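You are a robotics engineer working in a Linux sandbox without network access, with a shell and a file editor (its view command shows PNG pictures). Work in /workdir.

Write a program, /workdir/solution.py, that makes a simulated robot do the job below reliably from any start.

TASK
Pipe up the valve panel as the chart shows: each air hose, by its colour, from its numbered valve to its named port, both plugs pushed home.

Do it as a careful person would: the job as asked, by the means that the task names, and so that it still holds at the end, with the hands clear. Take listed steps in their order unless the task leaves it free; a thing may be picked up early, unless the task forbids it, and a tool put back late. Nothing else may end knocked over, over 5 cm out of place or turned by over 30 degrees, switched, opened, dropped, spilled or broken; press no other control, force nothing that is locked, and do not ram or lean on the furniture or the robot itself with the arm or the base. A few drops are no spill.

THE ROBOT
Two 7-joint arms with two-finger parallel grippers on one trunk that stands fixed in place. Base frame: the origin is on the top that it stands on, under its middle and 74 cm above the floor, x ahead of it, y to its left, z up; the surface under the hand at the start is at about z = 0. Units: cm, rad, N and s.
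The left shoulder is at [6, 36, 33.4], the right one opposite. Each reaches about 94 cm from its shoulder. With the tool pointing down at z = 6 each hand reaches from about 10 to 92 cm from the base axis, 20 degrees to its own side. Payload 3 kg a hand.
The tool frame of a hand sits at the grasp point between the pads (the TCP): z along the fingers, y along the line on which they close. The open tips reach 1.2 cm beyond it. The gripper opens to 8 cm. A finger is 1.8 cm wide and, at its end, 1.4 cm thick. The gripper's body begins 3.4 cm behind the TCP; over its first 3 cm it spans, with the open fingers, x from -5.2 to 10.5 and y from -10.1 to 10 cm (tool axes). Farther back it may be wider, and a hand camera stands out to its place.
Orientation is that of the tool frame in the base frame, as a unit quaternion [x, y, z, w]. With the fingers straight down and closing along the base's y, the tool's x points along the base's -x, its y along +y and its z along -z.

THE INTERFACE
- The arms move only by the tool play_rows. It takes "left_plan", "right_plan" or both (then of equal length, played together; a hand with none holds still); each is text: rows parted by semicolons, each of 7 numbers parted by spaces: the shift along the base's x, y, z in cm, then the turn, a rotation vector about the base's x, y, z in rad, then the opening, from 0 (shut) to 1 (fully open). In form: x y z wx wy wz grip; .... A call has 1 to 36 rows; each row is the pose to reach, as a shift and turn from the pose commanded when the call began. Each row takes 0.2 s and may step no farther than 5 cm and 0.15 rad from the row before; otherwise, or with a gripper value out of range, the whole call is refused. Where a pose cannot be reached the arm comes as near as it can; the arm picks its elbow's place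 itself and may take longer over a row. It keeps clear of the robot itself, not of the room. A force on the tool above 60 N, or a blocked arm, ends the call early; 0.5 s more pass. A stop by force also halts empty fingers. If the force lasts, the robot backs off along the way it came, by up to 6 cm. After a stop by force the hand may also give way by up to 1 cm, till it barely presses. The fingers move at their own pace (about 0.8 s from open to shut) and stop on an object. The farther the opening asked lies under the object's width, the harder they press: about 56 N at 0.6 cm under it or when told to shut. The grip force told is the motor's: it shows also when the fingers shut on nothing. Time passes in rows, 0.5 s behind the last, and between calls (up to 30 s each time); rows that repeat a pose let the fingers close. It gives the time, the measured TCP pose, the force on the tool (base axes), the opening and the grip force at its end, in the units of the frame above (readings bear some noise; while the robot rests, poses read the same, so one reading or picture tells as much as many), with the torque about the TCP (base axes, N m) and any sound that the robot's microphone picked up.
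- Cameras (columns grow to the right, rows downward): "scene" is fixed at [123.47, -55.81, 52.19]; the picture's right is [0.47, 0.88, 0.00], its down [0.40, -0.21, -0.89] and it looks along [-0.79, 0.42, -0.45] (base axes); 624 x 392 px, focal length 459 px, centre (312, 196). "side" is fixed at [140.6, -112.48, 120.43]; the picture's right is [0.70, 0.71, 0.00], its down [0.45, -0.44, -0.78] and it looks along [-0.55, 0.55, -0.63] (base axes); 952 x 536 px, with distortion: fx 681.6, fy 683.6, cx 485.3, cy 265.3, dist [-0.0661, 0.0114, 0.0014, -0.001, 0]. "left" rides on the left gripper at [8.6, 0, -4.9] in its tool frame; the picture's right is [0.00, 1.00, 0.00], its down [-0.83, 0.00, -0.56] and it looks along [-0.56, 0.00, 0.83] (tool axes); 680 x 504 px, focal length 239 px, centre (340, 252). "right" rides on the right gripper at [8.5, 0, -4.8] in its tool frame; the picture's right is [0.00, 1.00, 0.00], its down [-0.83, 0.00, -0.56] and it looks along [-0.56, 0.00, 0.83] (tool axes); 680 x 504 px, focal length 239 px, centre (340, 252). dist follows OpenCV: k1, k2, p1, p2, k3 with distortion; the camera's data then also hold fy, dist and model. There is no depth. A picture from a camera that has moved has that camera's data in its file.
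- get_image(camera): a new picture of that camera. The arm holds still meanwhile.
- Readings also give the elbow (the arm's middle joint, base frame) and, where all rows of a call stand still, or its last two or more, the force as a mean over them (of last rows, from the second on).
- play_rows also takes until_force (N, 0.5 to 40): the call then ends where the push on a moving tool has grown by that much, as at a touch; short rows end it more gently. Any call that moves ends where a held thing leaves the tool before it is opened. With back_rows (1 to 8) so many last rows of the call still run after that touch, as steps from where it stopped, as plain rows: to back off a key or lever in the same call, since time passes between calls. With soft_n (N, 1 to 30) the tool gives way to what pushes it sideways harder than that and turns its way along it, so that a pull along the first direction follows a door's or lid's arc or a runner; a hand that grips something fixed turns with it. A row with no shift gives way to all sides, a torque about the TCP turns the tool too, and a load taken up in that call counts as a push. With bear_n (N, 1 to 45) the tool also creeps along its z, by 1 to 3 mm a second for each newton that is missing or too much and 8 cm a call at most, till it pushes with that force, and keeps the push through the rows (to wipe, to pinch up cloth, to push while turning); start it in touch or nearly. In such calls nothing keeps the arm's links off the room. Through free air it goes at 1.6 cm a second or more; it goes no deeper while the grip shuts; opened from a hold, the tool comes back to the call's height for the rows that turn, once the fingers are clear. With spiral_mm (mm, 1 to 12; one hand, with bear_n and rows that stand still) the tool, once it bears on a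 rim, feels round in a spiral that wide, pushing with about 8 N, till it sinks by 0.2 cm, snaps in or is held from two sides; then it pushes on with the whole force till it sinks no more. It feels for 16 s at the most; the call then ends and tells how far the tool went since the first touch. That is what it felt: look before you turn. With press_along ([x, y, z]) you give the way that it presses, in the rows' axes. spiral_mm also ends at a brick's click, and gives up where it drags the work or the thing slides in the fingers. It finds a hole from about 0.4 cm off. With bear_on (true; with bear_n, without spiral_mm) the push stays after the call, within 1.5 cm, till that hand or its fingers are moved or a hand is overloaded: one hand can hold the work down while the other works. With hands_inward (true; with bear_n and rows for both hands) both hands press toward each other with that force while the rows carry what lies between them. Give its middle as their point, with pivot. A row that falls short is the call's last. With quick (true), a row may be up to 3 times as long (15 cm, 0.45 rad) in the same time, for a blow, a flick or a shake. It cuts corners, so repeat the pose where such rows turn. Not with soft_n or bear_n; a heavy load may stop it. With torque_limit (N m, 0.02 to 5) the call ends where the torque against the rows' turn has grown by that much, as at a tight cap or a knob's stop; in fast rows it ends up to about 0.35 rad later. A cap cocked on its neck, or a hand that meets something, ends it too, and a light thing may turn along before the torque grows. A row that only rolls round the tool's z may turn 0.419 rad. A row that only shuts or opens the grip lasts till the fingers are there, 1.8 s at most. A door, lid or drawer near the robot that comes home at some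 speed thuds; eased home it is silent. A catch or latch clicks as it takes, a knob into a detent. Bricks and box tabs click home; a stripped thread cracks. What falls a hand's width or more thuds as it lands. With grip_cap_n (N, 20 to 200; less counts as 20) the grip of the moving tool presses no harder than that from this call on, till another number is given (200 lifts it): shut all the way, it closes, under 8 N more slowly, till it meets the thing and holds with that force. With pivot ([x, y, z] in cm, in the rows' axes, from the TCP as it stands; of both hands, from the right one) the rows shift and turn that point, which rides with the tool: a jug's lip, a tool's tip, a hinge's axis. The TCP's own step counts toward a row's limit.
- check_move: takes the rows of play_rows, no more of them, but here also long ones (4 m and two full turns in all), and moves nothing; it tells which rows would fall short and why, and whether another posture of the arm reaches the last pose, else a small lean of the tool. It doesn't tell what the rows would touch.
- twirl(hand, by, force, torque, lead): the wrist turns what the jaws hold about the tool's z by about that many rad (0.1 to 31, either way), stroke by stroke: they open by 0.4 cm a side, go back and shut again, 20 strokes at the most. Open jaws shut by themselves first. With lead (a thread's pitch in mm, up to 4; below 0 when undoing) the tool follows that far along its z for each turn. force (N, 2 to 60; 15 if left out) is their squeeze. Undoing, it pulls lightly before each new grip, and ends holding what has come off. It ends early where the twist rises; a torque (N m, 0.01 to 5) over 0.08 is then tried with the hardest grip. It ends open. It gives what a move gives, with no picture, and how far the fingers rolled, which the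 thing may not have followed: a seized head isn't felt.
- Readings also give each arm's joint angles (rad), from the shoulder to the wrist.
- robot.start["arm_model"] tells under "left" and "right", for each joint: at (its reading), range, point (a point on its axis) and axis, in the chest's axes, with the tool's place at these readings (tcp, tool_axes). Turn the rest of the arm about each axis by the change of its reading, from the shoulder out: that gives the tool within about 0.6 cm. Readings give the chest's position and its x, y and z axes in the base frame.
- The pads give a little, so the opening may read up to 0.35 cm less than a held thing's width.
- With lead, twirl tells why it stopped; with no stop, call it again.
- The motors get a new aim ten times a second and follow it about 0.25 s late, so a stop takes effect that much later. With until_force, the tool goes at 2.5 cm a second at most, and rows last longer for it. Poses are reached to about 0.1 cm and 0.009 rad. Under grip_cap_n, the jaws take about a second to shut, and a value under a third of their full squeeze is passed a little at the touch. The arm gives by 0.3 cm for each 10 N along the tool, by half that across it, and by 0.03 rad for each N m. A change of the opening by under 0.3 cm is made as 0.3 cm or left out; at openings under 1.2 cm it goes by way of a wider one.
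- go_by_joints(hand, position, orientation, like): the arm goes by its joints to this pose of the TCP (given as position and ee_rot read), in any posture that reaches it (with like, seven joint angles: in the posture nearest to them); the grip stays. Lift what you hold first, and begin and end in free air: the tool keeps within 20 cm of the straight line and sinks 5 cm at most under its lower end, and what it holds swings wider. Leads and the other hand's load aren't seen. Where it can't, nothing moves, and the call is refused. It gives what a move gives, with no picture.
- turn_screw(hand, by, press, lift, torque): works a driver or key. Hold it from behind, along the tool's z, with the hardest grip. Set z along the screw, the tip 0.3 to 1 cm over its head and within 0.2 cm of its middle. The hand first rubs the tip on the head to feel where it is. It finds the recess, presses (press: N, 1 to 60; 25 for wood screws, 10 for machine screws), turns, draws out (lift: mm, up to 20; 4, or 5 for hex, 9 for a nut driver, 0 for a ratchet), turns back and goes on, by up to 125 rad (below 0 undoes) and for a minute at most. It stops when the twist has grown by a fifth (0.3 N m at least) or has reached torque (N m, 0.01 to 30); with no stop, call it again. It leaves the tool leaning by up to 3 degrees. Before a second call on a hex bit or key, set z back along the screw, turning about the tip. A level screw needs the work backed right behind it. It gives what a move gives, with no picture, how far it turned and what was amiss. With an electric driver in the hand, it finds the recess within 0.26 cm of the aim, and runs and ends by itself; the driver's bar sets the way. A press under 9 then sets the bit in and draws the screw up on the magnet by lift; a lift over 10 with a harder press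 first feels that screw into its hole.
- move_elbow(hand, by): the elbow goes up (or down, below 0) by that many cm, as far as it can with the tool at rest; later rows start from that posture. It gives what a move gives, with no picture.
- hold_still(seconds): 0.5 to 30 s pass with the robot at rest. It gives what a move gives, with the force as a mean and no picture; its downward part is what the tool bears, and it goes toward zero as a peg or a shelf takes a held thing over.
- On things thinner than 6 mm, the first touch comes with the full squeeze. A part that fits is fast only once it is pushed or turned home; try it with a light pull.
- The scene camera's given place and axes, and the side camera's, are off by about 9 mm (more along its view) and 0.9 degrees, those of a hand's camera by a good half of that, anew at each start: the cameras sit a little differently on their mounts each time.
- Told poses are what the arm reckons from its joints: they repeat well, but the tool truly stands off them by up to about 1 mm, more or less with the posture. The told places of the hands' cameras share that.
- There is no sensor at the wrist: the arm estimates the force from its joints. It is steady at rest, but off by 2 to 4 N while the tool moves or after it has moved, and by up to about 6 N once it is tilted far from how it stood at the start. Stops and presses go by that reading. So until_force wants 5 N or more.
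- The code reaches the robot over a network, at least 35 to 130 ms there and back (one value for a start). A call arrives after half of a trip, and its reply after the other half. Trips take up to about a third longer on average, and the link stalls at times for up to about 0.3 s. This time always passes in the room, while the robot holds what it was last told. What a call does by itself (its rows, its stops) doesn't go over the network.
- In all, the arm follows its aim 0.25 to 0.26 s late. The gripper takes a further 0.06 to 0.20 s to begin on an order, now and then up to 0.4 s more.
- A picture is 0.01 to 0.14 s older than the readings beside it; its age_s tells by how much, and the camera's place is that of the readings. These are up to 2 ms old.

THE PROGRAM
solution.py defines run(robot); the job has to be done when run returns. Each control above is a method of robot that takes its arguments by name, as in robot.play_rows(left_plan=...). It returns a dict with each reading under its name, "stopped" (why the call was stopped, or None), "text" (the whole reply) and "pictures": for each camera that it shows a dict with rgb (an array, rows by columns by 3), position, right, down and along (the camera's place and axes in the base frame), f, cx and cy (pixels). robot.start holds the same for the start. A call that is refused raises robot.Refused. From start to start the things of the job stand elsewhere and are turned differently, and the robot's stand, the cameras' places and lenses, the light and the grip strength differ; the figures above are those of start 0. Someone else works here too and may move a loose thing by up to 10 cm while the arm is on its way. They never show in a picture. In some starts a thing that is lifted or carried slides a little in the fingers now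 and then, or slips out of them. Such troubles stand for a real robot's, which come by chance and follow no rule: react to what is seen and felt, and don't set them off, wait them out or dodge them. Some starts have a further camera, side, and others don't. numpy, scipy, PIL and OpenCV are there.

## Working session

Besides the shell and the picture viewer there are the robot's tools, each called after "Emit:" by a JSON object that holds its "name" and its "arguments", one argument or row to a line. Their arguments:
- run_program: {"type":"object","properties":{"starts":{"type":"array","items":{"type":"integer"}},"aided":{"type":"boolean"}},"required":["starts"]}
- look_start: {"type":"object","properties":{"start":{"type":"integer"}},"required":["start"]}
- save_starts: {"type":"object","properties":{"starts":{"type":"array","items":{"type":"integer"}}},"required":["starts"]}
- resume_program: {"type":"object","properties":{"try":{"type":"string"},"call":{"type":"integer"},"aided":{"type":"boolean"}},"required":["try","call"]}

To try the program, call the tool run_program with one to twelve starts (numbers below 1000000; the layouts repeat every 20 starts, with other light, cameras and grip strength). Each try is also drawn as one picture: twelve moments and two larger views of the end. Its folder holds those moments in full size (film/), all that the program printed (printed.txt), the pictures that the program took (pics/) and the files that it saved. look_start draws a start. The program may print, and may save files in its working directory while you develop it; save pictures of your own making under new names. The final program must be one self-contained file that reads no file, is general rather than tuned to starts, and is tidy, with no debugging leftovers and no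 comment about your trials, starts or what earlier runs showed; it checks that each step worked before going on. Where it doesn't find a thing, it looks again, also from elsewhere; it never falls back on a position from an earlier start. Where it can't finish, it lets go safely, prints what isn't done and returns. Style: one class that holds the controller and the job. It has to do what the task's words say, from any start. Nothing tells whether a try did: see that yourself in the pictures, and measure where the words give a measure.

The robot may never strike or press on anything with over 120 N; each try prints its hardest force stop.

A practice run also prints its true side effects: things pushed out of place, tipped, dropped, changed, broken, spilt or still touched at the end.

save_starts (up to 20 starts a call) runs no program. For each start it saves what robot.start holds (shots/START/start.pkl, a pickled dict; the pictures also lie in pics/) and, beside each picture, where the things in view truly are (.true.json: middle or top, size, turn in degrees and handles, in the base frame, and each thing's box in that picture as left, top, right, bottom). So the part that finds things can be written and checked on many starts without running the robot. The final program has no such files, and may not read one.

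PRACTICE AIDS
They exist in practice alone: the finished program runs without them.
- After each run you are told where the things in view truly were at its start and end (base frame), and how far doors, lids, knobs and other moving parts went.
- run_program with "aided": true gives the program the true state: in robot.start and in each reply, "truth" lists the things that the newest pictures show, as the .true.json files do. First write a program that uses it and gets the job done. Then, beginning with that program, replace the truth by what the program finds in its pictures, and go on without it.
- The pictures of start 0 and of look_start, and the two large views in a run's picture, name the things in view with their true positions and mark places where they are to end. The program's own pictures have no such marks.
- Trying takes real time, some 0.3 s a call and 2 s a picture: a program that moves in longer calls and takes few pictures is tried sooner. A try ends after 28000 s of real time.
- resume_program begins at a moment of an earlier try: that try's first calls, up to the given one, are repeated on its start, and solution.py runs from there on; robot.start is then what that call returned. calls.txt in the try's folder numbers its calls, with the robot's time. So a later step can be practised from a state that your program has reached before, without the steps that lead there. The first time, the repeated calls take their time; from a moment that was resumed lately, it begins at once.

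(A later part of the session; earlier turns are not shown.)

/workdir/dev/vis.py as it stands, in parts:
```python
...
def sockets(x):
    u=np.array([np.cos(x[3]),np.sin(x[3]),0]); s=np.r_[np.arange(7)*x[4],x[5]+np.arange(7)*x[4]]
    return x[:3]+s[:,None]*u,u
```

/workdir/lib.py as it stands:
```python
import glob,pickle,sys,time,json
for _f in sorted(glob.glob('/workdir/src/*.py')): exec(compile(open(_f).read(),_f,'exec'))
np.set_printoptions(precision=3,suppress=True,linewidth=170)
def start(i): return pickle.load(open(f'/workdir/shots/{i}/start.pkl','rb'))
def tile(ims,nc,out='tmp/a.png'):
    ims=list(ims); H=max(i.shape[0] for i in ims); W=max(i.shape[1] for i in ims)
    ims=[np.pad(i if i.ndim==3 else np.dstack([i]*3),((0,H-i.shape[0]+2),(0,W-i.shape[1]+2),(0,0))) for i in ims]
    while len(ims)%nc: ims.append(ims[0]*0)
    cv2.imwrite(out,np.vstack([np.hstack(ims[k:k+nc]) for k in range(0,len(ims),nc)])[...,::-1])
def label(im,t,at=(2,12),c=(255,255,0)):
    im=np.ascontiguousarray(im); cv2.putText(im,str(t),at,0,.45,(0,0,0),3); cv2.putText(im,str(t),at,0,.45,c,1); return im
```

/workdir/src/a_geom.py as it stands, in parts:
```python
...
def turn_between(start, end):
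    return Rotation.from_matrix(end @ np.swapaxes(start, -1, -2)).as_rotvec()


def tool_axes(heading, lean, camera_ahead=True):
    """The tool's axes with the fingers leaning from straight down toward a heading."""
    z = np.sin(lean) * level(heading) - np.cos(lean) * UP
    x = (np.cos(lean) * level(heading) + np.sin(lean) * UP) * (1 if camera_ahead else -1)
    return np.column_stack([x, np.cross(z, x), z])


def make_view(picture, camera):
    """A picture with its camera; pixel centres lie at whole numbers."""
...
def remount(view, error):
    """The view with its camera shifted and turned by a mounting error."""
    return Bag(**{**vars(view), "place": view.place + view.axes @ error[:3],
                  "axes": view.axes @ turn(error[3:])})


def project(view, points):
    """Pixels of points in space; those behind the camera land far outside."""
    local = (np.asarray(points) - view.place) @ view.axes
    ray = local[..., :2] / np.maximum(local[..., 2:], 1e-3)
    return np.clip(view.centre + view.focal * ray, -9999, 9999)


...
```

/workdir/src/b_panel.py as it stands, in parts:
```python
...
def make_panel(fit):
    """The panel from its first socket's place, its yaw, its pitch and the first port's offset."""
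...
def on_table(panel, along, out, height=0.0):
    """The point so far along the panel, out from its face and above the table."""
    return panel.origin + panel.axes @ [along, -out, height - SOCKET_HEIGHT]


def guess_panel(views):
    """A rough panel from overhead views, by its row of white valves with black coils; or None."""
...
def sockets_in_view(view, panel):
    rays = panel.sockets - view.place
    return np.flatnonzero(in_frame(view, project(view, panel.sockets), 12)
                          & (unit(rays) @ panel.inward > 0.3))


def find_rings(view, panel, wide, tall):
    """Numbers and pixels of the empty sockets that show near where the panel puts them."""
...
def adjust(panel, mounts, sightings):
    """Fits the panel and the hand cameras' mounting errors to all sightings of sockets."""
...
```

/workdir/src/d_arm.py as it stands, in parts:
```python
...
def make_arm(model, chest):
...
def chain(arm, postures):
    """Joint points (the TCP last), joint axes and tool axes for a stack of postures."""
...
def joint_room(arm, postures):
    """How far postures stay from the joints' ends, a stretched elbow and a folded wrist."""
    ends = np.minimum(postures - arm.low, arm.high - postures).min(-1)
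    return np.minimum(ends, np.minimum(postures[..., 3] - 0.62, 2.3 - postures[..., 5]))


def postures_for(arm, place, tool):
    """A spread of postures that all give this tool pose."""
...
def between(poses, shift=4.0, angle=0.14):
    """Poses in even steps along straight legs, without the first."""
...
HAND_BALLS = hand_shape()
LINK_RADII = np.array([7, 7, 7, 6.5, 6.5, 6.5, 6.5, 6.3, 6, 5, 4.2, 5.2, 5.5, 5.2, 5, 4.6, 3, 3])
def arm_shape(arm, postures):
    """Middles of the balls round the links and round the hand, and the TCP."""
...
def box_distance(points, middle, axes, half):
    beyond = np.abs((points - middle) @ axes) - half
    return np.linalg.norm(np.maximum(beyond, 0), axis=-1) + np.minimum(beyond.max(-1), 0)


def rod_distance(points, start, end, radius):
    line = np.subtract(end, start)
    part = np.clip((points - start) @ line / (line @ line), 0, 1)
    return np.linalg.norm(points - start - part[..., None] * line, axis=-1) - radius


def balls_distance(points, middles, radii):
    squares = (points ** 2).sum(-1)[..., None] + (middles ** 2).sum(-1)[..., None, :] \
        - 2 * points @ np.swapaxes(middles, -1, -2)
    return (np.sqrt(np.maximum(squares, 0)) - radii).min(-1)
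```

```bash
cd /workdir && cat >> src/d_arm.py <<'E'

def room_distance(panel, points):
    """Distance to the panel, the chart behind it, the robot's post and its arms' bases."""
    along, depth, height = np.moveaxis((points - on_table(panel, 0, 0)) @ panel.axes, -1, 0)
    chart = np.maximum(abs(along - 30) - 24, 0.866 * abs(depth - 26.3) + 0.5 * (height - 28))
    valves = box_distance(points, on_table(panel, 3 * panel.pitch, -4.2), panel.axes,
                          [3.6 * panel.pitch, 4.2, VALVE_TOP])
    ports = box_distance(points, on_table(panel, panel.length - 3 * panel.pitch, -2.7), panel.axes,
                         [3.6 * panel.pitch, 2.7, PORT_TOP])
    mirrored = np.stack([points[..., 0], abs(points[..., 1]), points[..., 2]], -1)
    return np.min([chart, valves, ports,
                   box_distance(points, [0, 0, 0], np.eye(3), [7, 6, 12]),
                   rod_distance(points, [-1, 0, 10], [-13, 0, 70], 3),
                   box_distance(mirrored, [1.8, 36, 0], np.eye(3), [11.4, 9.5, 14]),
                   rod_distance(mirrored, [6, 36, 0], [6, 36, 26], 7.5)], axis=0)


E
cat > src/e_job.py <<'E'
# ---------------------------------------------------------------- the job


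class PanelPiper:
    """Drives the robot and pipes up the panel."""

    def __init__(self, robot):
        self.robot, self.reply = robot, robot.start
        self.arms = {hand: make_arm(robot.start["arm_model"][hand], robot.start["chest position"])
                     for hand in HANDS}
        self.opening = dict.fromkeys(HANDS, 8.0)
        self.mounts = dict.fromkeys(HANDS, np.zeros(6))
        self.sightings, self.calibrated = [], set()
        self.panel = None
        self.random = np.random.default_rng(0)

    # ------------------------------------------------------------ readings and motion

    def pose(self, hand):
        return (np.array(self.reply[f"{hand}_position"]),
                Rotation.from_quat(self.reply[f"{hand}_ee_rot"]).as_matrix())

    def posture(self, hand):
        return np.array(self.reply[f"{hand}_joint angles"])

    def play(self, hand, steps, **options):
        """Plays rows of shifts and turns at the hand's present opening."""
        plan = "; ".join(" ".join(f"{value:.4f}" for value in [*step, self.opening[hand] / 8])
                         for step in steps)
        self.reply = self.robot.play_rows(**{f"{hand}_plan": plan}, **options)

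    def move(self, hand, poses, shift=3.0, **options):
        """Takes the tool along straight legs; tells whether it went on without a stop."""
        steps = between([self.pose(hand), *poses], shift)
        for first in range(0, len(steps), 36):
            place, tool = self.pose(hand)
            self.play(hand, [np.r_[aim - place, turn_between(tool, axes)]
                             for aim, axes in steps[first:first + 36]], **options)
            if self.reply["stopped"]:
                return False
        return True

    def clearance(self, hand, postures, beside=None, floor=0.0):
        """The least gap of each posture to the room, the table, the other arm and itself."""
        other = OTHER[hand]
        links, balls, tcp = arm_shape(self.arms[hand], postures)
        their_links, their_balls, _ = arm_shape(self.arms[other],
                                                PARKED[other] if beside is None else beside)
        middles = np.concatenate([links[:, 4:], balls], 1)
        radii = np.r_[LINK_RADII[4:] + 1, HAND_BALLS[:, 3]]
        if floor:
            middles, radii = np.concatenate([middles, tcp[:, None]], 1), np.r_[radii, 3]
        gaps = np.min([room_distance(self.panel, middles),
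                       middles[..., 2] - self.panel.table - floor,
                       balls_distance(middles, their_links, LINK_RADII + 2),
                       balls_distance(middles, their_balls[:, ::6], 7)], axis=0) - radii
        own = balls_distance(middles[:, 7:], links[:, :5], LINK_RADII[:5] + 1) - radii[7:]
        return np.minimum(gaps.min(1), own.min(1))

    def travel(self, hand, goal):
        """Takes an empty hand through free air to a posture; tells whether it got there."""
        arm, start, beside = self.arms[hand], self.posture(hand), self.posture(OTHER[hand])
        ends = np.minimum(self.clearance(hand, [start, goal], beside, 4.0), 3.0) - 0.3
        parts = np.linspace(0, 1, 41)
        wanted = np.interp(parts, [0, 0.08, 0.3, 0.7, 0.92, 1], np.repeat([ends[0], 2.7, ends[1]], 2))
        for spread in np.linspace(0, 1.1, 400):
            via = (start + goal) / 2 + spread * (self.random.normal(size=7) * 0.7 + RAISE)
            via = np.clip(via, arm.low + 0.2, arm.high - 0.2)
            path = np.vstack([np.linspace(start, via, 21), np.linspace(via, goal, 21)[1:]])
            if joint_room(arm, via) > 0 and (self.clearance(hand, path, beside, 4.0) > wanted).all():
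                break
        else:
            return False
        points, _, tools = chain(arm, path)
        last = 0
        for k in range(1, len(path)):
            if k == 40 or k == 20 and spread or abs(path[k + 1] - path[last])[:6].max() > 0.9:
                try:
                    self.reply = self.robot.go_by_joints(
                        hand=hand, position=points[k, 7].tolist(), like=path[k].tolist(),
                        orientation=Rotation.from_matrix(tools[k]).as_quat().tolist())
                except self.robot.Refused:
                    return False
                if self.reply["stopped"] or abs(self.posture(hand) - path[k]).max() > 0.5:
                    return False
                last = k
        return True

    def go(self, hand, goal):
        """Parks the other arm and travels; tells whether that worked."""
        for arm, posture, near in ((OTHER[hand], PARKED[OTHER[hand]], 0.3), (hand, goal, 0.0)):
            if abs(self.posture(arm) - posture).max() > near \
                    and not any(self.travel(arm, posture) for _ in range(3)):
                return False
        return True

    # ------------------------------------------------------------ looking

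    def snap(self, hand):
        return make_view(self.robot.get_image(camera=hand)["pictures"][hand], hand)

    def vantage(self, hand, eye, tool):
        """The nearest free posture that puts the hand's camera at eye; or None."""
        postures = postures_for(self.arms[hand], eye - tool @ CAMERA_PLACE, tool)
        if len(postures):
            postures = postures[self.clearance(hand, postures, floor=4.0) > 1.5]
        return min(postures, key=lambda p: np.linalg.norm(p - self.posture(hand)), default=None)

    def find_panel(self):
        """Raises both hands and finds the panel roughly from above."""
        for hand in HANDS:
            place, tool = self.pose(hand)
            self.move(hand, [(np.r_[place[:2], 52], tool)], 4.0)
        for x, y in ((54, 20), (62, 38), (40, 30)):
            spots = {"left": np.array([x, y, 56.0]), "right": np.array([x, -y, 56.0])}
            for hand in sorted(HANDS, key=lambda h: self.pose(h)[0][1] / spots[h][1]):
                self.move(hand, [(spots[hand], tool_axes(np.pi, 0.33))], 4.0)
            self.panel = guess_panel([self.snap(hand) for hand in HANDS])
            if self.panel:
                return
        raise RuntimeError("the panel was not found")

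    def calibrate(self, hand):
        """Views the sockets from all round, to fix the panel and this hand's camera."""
        frame, stands = self.snap(hand), []
        for along in (10, 22, 38, 50):
            for swing in np.arange(8) * np.pi / 4:
                for lean in (0.0, 0.65):
                    eye = on_table(self.panel, along, 15, 23)
                    tool = tool_axes(self.panel.heading + swing, lean)
                    frame.place, frame.axes = eye, tool @ CAMERA_AXES
                    count = len(sockets_in_view(frame, self.panel))
                    if count >= 5 and self.vantage(hand, eye, tool) is not None:
                        stands.append(Bag(eye=eye, tool=tool, worth=count, novelty=9.0))
        seen = 0
        while stands and seen < 6:
            stand = stands.pop(np.argmax([s.worth * s.novelty for s in stands]))
            if not self.go(hand, self.vantage(hand, stand.eye, stand.tool)):
                continue
            seen += self.sight_sockets(self.snap(hand))
            for s in stands:
                s.novelty = min(s.novelty, np.linalg.norm(turn_between(s.tool, stand.tool))
                                + np.linalg.norm(s.eye - stand.eye) / 40)
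        if seen >= 3:
            self.calibrated.add(hand)

    def sight_sockets(self, view):
        """Refits panel and cameras with the sockets in this view; tells whether there were any."""
        slips = (0,) if self.sightings else (0, -1, 1)
        panels = [make_panel(self.panel.fit + np.r_[slip * PITCH * self.panel.along, 0, 0, 0])
                  for slip in slips]
        mounted = remount(view, self.mounts[view.camera])
        panel, numbers, pixels = max(((p, *find_rings(mounted, p, 2.0, 2.5)) for p in panels),
                                     key=lambda found: len(found[1]))
        if not numbers:
            return False
        self.sightings.append((view, numbers, pixels))
        self.panel, self.mounts = adjust(panel, self.mounts, self.sightings)
        return True

E
cat > src/0_head.py <<'E'
"""Pipes up the valve panel as its chart shows. Lengths are in cm, angles in rad."""
from types import SimpleNamespace as Bag

import cv2
import numpy as np
from scipy.optimize import least_squares, linear_sum_assignment
from scipy.spatial.transform import Rotation

UP = np.array([0.0, 0.0, 1.0])

# The robot.
HANDS = ("left", "right")
OTHER = {"left": "right", "right": "left"}
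PARKED = {"left": np.array([-1.1, -0.6, 0, 2.1, 0, 0.7, -0.8]),
          "right": np.array([-1.1, -0.6, 0, 2.1, 0, 0.7, -0.8])}
RAISE = np.array([0, -0.5, 0, -0.3, 0, 0, 0])
JOINT_ROOM = 0.08
CAMERA_PLACE = np.array([8.7, 0.0, -4.9])
CAMERA_AXES = np.array([[0, -0.827, -0.562], [1, 0, 0], [0, -0.562, 0.827]])

# The make of the panel. Its place, pitch and height are measured at every start.
ROWS = 7
PITCH = 4.2
FIRST_PORT = 34.2
SOCKET_HEIGHT = 4.0
VALVE_TOP = 9.9
PORT_TOP = 8.2


E
cat > build.sh <<'E'
#!/bin/bash
# build.sh [dev file]: concatenates src into solution.py, with a dev tail if given
cd /workdir; cat src/*.py > solution.py
if [ -n "$1" ]; then cat dev/log.py "$1" >> solution.py; fi
python3 -c "compile(open('solution.py').read(),'s','exec')"
E
chmod +x build.sh
cat > dev/log.py <<'E'

import pickle, time, traceback
np.set_printoptions(precision=2, suppress=True, linewidth=200)
class Spy:
    """dev: logs calls to log.txt and keeps pictures"""
    def __init__(s, robot):
        s.r=robot; s.start=robot.start; s.Refused=robot.Refused; s.lines=[]; s.n=0; s.pics=[]; s.job=None; s.truth=robot.start.get('truth')
    def log(s,*a): s.lines.append(' '.join(str(x) for x in a))
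    def __getattr__(s,name):
        def call(**kw):
            s.n+=1
            h=kw.get('hand') or kw.get('camera') or ('left' if 'left_plan' in kw else 'right')
            opts={k:v for k,v in kw.items() if k not in('left_plan','right_plan','hand','orientation','position','like','press_along')}
            try: r=getattr(s.r,name)(**kw)
            except s.Refused as e:
                s.log(s.n,name,h,'REFUSED',str(e)[:300],np.array(kw.get('like',0))); print('REFUSED',name,str(e)[:150]); raise
            s.truth=r.get('truth',s.truth)
            if name=='get_image':
                p=dict(r['pictures'][h]); p['cam']=h; p['n']=s.n; p['truth']=s.truth; p['tag']=traceback.extract_stack()[-3].name+'/'+traceback.extract_stack()[-4].name
                p['rgb']=cv2.imencode('.png',p['rgb'])[1]; s.pics.append(p); s.log(s.n,'pic',len(s.pics)-1,h,p['tag'])
            elif h+'_position' in r:
                q=np.array(r[h+'_joint angles'])
                heard=[l for l in r['text'].split('\n') if l.startswith('heard')]
                s.log(s.n,r['t'],name[:4],h[0],r[h+'_position'],'F',r[h+'_contact_force'],'w',r[h+'_grip_width'],'q',q,('dq %.2f'%abs(q-kw['like']).max()) if 'like' in kw else '',opts or '',heard or '',(r['stopped'] or '')[:150])
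            return r
        return call
    def save(s):
        open('log.txt','w').write('\n'.join(s.lines)+'\n')
        j=s.job
        state={k:v for k,v in vars(j).items() if k not in('robot','reply','sightings')}
        pickle.dump(dict(pics=s.pics,state=state),open('data.pkl','wb'))
E
cat > dev/e6.py <<'E'
def run(robot):
    spy=Spy(robot); j=spy.job=PanelPiper(spy)
    try:
        j.find_panel(); g=j.panel.fit
        for h in HANDS:
            j.calibrate(h)
        res=np.concatenate([project(remount(v,j.mounts[v.camera]),j.panel.sockets[n])-p for v,n,p in j.sightings])
        print('t',j.reply['t'],j.panel.fit,j.calibrated,[len(n) for v,n,p in j.sightings],'rms',res.std().round(2),abs(res).max().round(1))
        for h in HANDS[::-1]:
          for u,v,z in ((30,20,42),(8,18,32),(52,18,32)):
            c=[j.vantage(h,on_table(j.panel,u,v,z),tool_axes(j.panel.heading+s,.36)) for s in (0,np.pi)]
            c=[q for q in c if q is not None]
            if c and j.go(h,min(c,key=lambda q:np.linalg.norm(q-j.posture(h)))): j.snap(h)
            else: print('no view',h,u,len(c))
    finally: spy.save()
E
./build.sh dev/e6.py
python3 - <<'E'
exec(open('lib.py').read())
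S=start(3)
for h in HANDS:
    a=make_arm(S['arm_model'][h],S['chest position']); p,ax,t=chain(a,PARKED[h]); print(p[0,[3,4,7]],t[0][:,2],a.low,a.high)
E
```

```text
[[ 1.015 26.18  64.121]
 [18.125 59.791 75.061]
 [28.067 79.318 69.995]] [ 0.367  0.72  -0.589] [-2.862 -1.728 -2.862  0.105 -2.862 -0.576 -3.648] [2.862 1.728 2.862 3.037 2.862 3.124 2.077]
[[  1.014 -26.153  64.127]
 [ 18.128 -59.767  75.068]
 [ 28.073 -79.296  70.004]] [ 0.367 -0.72  -0.589] [-2.862 -1.728 -2.862  0.105 -2.862 -0.576 -3.648] [2.862 1.728 2.862 3.037 2.862 3.124 2.077]
```

```bash
cd /workdir && python3 - <<'E'
s=open('src/0_head.py').read()
a=s.index('PARKED'); b=s.index('RAISE')
s=s[:a]+'PARKED = np.array([-1.1, -0.6, 0, 2.1, 0, 1.4, -0.8])\n'+s[b:]
open('src/0_head.py','w').write(s)
s=open('src/e_job.py').read()
s=s.replace('PARKED[other]','PARKED').replace('PARKED[OTHER[hand]]','PARKED')
open('src/e_job.py','w').write(s)
E
./build.sh dev/e6.py
```

```text
(no output)
```

Emit:
{"name": "run_program", "arguments": {
  "starts": [0,3],
  "aided": true
}}

```text
start 0: the program ran to its end; ended at 98 s after 62 calls; force stops 0; side effects: none; picture: runs/007_start0/film.png
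truly, at the start (base frame, cm): blue air hose middle [56.4, -13.7, 0.4]; blue hose plug middle [28.4, -7.1, 1.3], turned 91.0 degrees; blue hose plug middle [85.1, -17.2, 0.7], turned 36.0 degrees; red air hose middle [42.5, -22.5, 0.3]; red hose plug middle [11.4, -16.2, 0.7], turned -65.0 degrees; red hose plug middle [73.6, -28.7, 0.7], turned 157.0 degrees; yellow air hose middle [40.9, 1.5, 0.3]; yellow hose plug middle [9.7, 4.9, 0.7], turned -73.0 degrees; yellow hose plug middle [72.0, -4.1, 0.7], turned -113.0 degrees; green air hose middle [47.2, -19.5, 0.3]; green hose plug middle [16.1, -15.8, 0.7], turned -38.0 degrees; green hose plug middle [77.6, -19.9, 0.7], turned -65.0 degrees; black air hose middle [51.6, -6.1, 0.3]; black hose plug middle [22.7, 2.5, 0.7], turned 34.0 degrees; black hose plug middle [82.7, -6.5, 0.7], turned -47.0 degrees; white air hose middle [48.1, -23.1, 0.5]
truly, at the end (base frame, cm): blue air hose middle [56.4, -13.7, 0.4]; blue hose plug middle [28.4, -7.1, 1.3], turned 91.0 degrees; blue hose plug middle [85.1, -17.2, 0.7], turned 36.0 degrees; red air hose middle [42.5, -22.5, 0.3]; red hose plug middle [11.4, -16.2, 0.7], turned -65.0 degrees; red hose plug middle [73.6, -28.7, 0.7], turned 157.0 degrees; yellow air hose middle [40.9, 1.5, 0.3]; yellow hose plug middle [9.7, 4.9, 0.7], turned -73.0 degrees; yellow hose plug middle [72.0, -4.1, 0.7], turned -113.0 degrees; green air hose middle [47.2, -19.5, 0.3]; green hose plug middle [16.1, -15.8, 0.7], turned -38.0 degrees; green hose plug middle [77.6, -19.9, 0.7], turned -65.0 degrees; black air hose middle [51.6, -6.1, 0.3]; black hose plug middle [22.7, 2.5, 0.7], turned 34.0 degrees; black hose plug middle [82.7, -6.5, 0.7], turned -47.0 degrees; white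 air hose middle [48.1, -23.1, 0.5]
t 76.1 [24.03  6.91  3.89  6.11  4.2  34.19] {'left', 'right'} [12, 10, 6, 6, 6, 7, 13, 11, 7, 7, 7, 7] rms 0.64 2.9
no view left 52 0

start 3: the program ran to its end; ended at 96 s after 68 calls; force stops 0; side effects: none; picture: runs/007_start3/film.png
truly, at the start (base frame, cm): blue air hose middle [29.0, -16.6, -0.2]; blue hose plug middle [25.8, 13.8, 0.1], turned -152.0 degrees; blue hose plug middle [37.7, -46.7, 0.1], turned -14.0 degrees; red air hose middle [18.9, 10.0, -0.3]; red hose plug middle [23.9, 40.9, 0.1], turned -171.0 degrees; red hose plug middle [17.1, -20.9, 0.1], turned 171.0 degrees; yellow air hose middle [36.0, 7.3, -0.2]; yellow hose plug middle [41.4, 38.6, 0.1], turned 31.0 degrees; yellow hose plug middle [28.6, -23.4, 0.1], turned -112.0 degrees; green air hose middle [28.4, 4.3, -0.3]; green hose plug middle [32.6, 34.4, 0.1], turned -47.0 degrees; green hose plug middle [23.3, -26.5, 0.1], turned -175.0 degrees; black air hose middle [38.2, -4.4, -0.2]; black hose plug middle [35.1, 23.8, 0.1], turned -49.0 degrees; black hose plug middle [37.2, -33.7, 0.1], turned -138.0 degrees; white air hose middle [22.4, -6.2, -0.3]
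truly, at the end (base frame, cm): blue air hose middle [29.0, -16.6, -0.2]; blue hose plug middle [25.8, 13.8, 0.1], turned -152.0 degrees; blue hose plug middle [37.7, -46.7, 0.1], turned -14.0 degrees; red air hose middle [18.9, 10.0, -0.3]; red hose plug middle [23.9, 40.9, 0.1], turned -171.0 degrees; red hose plug middle [17.1, -20.9, 0.1], turned 171.0 degrees; yellow air hose middle [36.0, 7.3, -0.2]; yellow hose plug middle [41.4, 38.6, 0.1], turned 31.0 degrees; yellow hose plug middle [28.6, -23.4, 0.1], turned -112.0 degrees; green air hose middle [28.4, 4.3, -0.3]; green hose plug middle [32.6, 34.4, 0.1], turned -47.0 degrees; green hose plug middle [23.3, -26.5, 0.1], turned -175.0 degrees; black air hose middle [38.2, -4.4, -0.2]; black hose plug middle [35.1, 23.8, 0.1], turned -49.0 degrees; black hose plug middle [37.2, -33.7, 0.1], turned -138.0 degrees; white air hose middle [22.4, -6.2, -0.3]
t 66.9 [45.25 24.72  3.39  4.63  4.19 34.18] {'left', 'right'} [13, 11, 7, 7, 7, 6, 12, 11, 6, 6, 7, 7] rms 0.33 1.7
```

```bash
cd /workdir && cut -c1-170 runs/007_start0/log.txt | sed -n 7,62p | grep -v pic | awk '{print $1,$2,$4,$5,$6,$7,$(NF-1),$NF}' | paste - - ; cat >> lib.py <<'E'
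def load(folder):
    D=pickle.load(open(f'{folder}/data.pkl','rb')); st=Bag(**D['state']); V=[]
    for p in D['pics']:
        p['rgb']=cv2.imdecode(p['rgb'],1); v=remount(make_view(p,p['cam']),st.mounts[p['cam']]); v.tag=p['tag']; v.truth=p['truth']; v.n=p['n']; V.append(v)
    return st,V
E
python3 - <<'E'
exec(open('lib.py').read())
st,V=load('runs/007_start0'); print(st.mounts)
for v in V:
    if v.tag.startswith('calib'):
        n,p=find_rings(v,st.panel,1,1)
        if n: r=project(v,st.panel.sockets[n])-p; print(v.camera,np.array(n),np.round(np.linalg.norm(r,axis=1),1))
tile([v.rgb[::2,::2] for v in V[3:9]+V[10:]],6)
E
```

```text
8 10.3 r [40.23, -62.87, 57.87] dq 0.02	9 11.8 r [24.19, -71.84, 57.04] dq 0.04
10 13.9 l [51.55, -0.74, 29.01] dq 0.04	11 15.6 l [45.07, -3.9, 18.07] dq 0.04
13 20.0 l [42.83, -16.33, 13.89] dq 0.04	15 22.1 l [56.68, -14.93, 14.12] dq 0.01
16 23.4 l [55.33, -14.68, 13.8] dq 0.01	18 26.1 l [55.29, -9.9, 11.0] dq 0.01
19 27.8 l [47.41, -13.18, 13.75] dq 0.01	21 33.8 l [66.09, -10.35, 18.1] dq 0.02
23 39.2 l [33.97, -13.52, 13.87] dq 0.01	26 41.9 l [61.25, 28.8, 38.54] dq 0.03
27 43.6 l [60.39, 37.61, 42.49] dq 0.10	28 46.5 l [28.97, 70.98, 56.12] dq 0.04
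29 47.8 l [24.29, 71.81, 57.09] dq 0.04	30 50.8 r [50.67, -11.38, 20.81] dq 0.01
31 51.7 r [44.54, -3.14, 18.13] dq 0.02	33 55.1 r [55.39, -13.42, 15.23] dq 0.04
34 56.4 r [58.15, -18.39, 13.86] dq 0.03	36 59.1 r [41.87, -9.79, 12.79] dq 0.01
37 61.6 r [34.49, -10.02, 17.44] dq 0.03	38 62.5 r [34.51, -10.17, 18.05] dq 0.04
40 65.6 r [31.42, -10.9, 15.54] dq 0.02	41 67.7 r [33.52, -12.89, 13.85] dq 0.01
43 70.7 r [55.6, -7.42, 20.74] dq 0.01	44 72.4 r [65.66, -9.41, 18.08] dq 0.02
46 76.1 r [67.34, -15.97, 18.08] dq 0.04	48 79.0 r [51.24, -11.62, 34.26] dq 0.03
50 80.7 r [29.84, -5.85, 24.27] dq 0.02	52 83.0 r [59.52, -3.53, 30.68] dq 0.01
53 84.4 r [73.25, -13.49, 24.22] dq 0.01	55 87.4 r [52.56, -64.24, 49.84] dq 0.08
56 89.0 r [24.29, -71.74, 57.06] dq 0.04	57 92.4 l [55.67, 25.89, 57.21] dq 0.09
58 94.5 l [51.2, -11.69, 34.22] dq 0.04	60 96.2 l [40.51, -13.9, 34.96] dq 0.04
61 97.8 l [29.9, -5.79, 24.25] dq 0.04	
{'left': array([ 0.729,  0.172,  0.014,  0.012, -0.002,  0.002]), 'right': array([-0.166, -0.017, -1.161,  0.   ,  0.004, -0.   ])}
left [ 0  1  2  3  4  5  6  7  8  9 10 11 12] [1.7 1.4 1.2 0.9 0.7 0.5 0.4 0.4 0.6 0.8 1.  1.5 1.5]
left [ 0  1  2  3  4  5  6  7  8  9 10] [1.  0.9 0.7 0.4 0.6 0.8 0.9 1.4 1.7 1.9 2.1]
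left [ 8  9 10 11 12 13] [1.1 0.9 0.9 0.7 0.5 0.5]
left [1 2 3 4 5 6] [1.1 1.  0.6 0.7 0.9 1. ]
left [ 8  9 10 11 12 13] [0.6 0.7 1.  1.4 2.1 2.9]
left [0 1 2 3 4 5 6] [1.  1.  0.9 0.9 1.  1.1 1.4]
right [ 0  1  2  3  4  5  6  7  8  9 10 11 12] [0.8 0.7 0.6 0.6 0.4 0.3 0.3 0.3 0.2 0.2 0.2 0.2 0.1]
right [ 3  4  5  6  7  8  9 10 11 12 13] [1.  0.8 0.6 0.6 0.6 0.5 0.4 0.5 0.4 0.4 0.7]
right [0 1 2 3 4 5 6] [0.3 0.3 0.3 0.  0.2 0.6 1.4]
right [0 1 2 3 4 5 6] [0.5 0.3 0.4 0.6 0.6 0.7 0.7]
right [ 7  8  9 10 11 12 13] [0.3 0.3 0.2 0.3 0.5 0.8 1.1]
right [ 7  8  9 10 11 12 13] [1.7 1.1 0.6 0.4 0.2 0.2 0.4]
```

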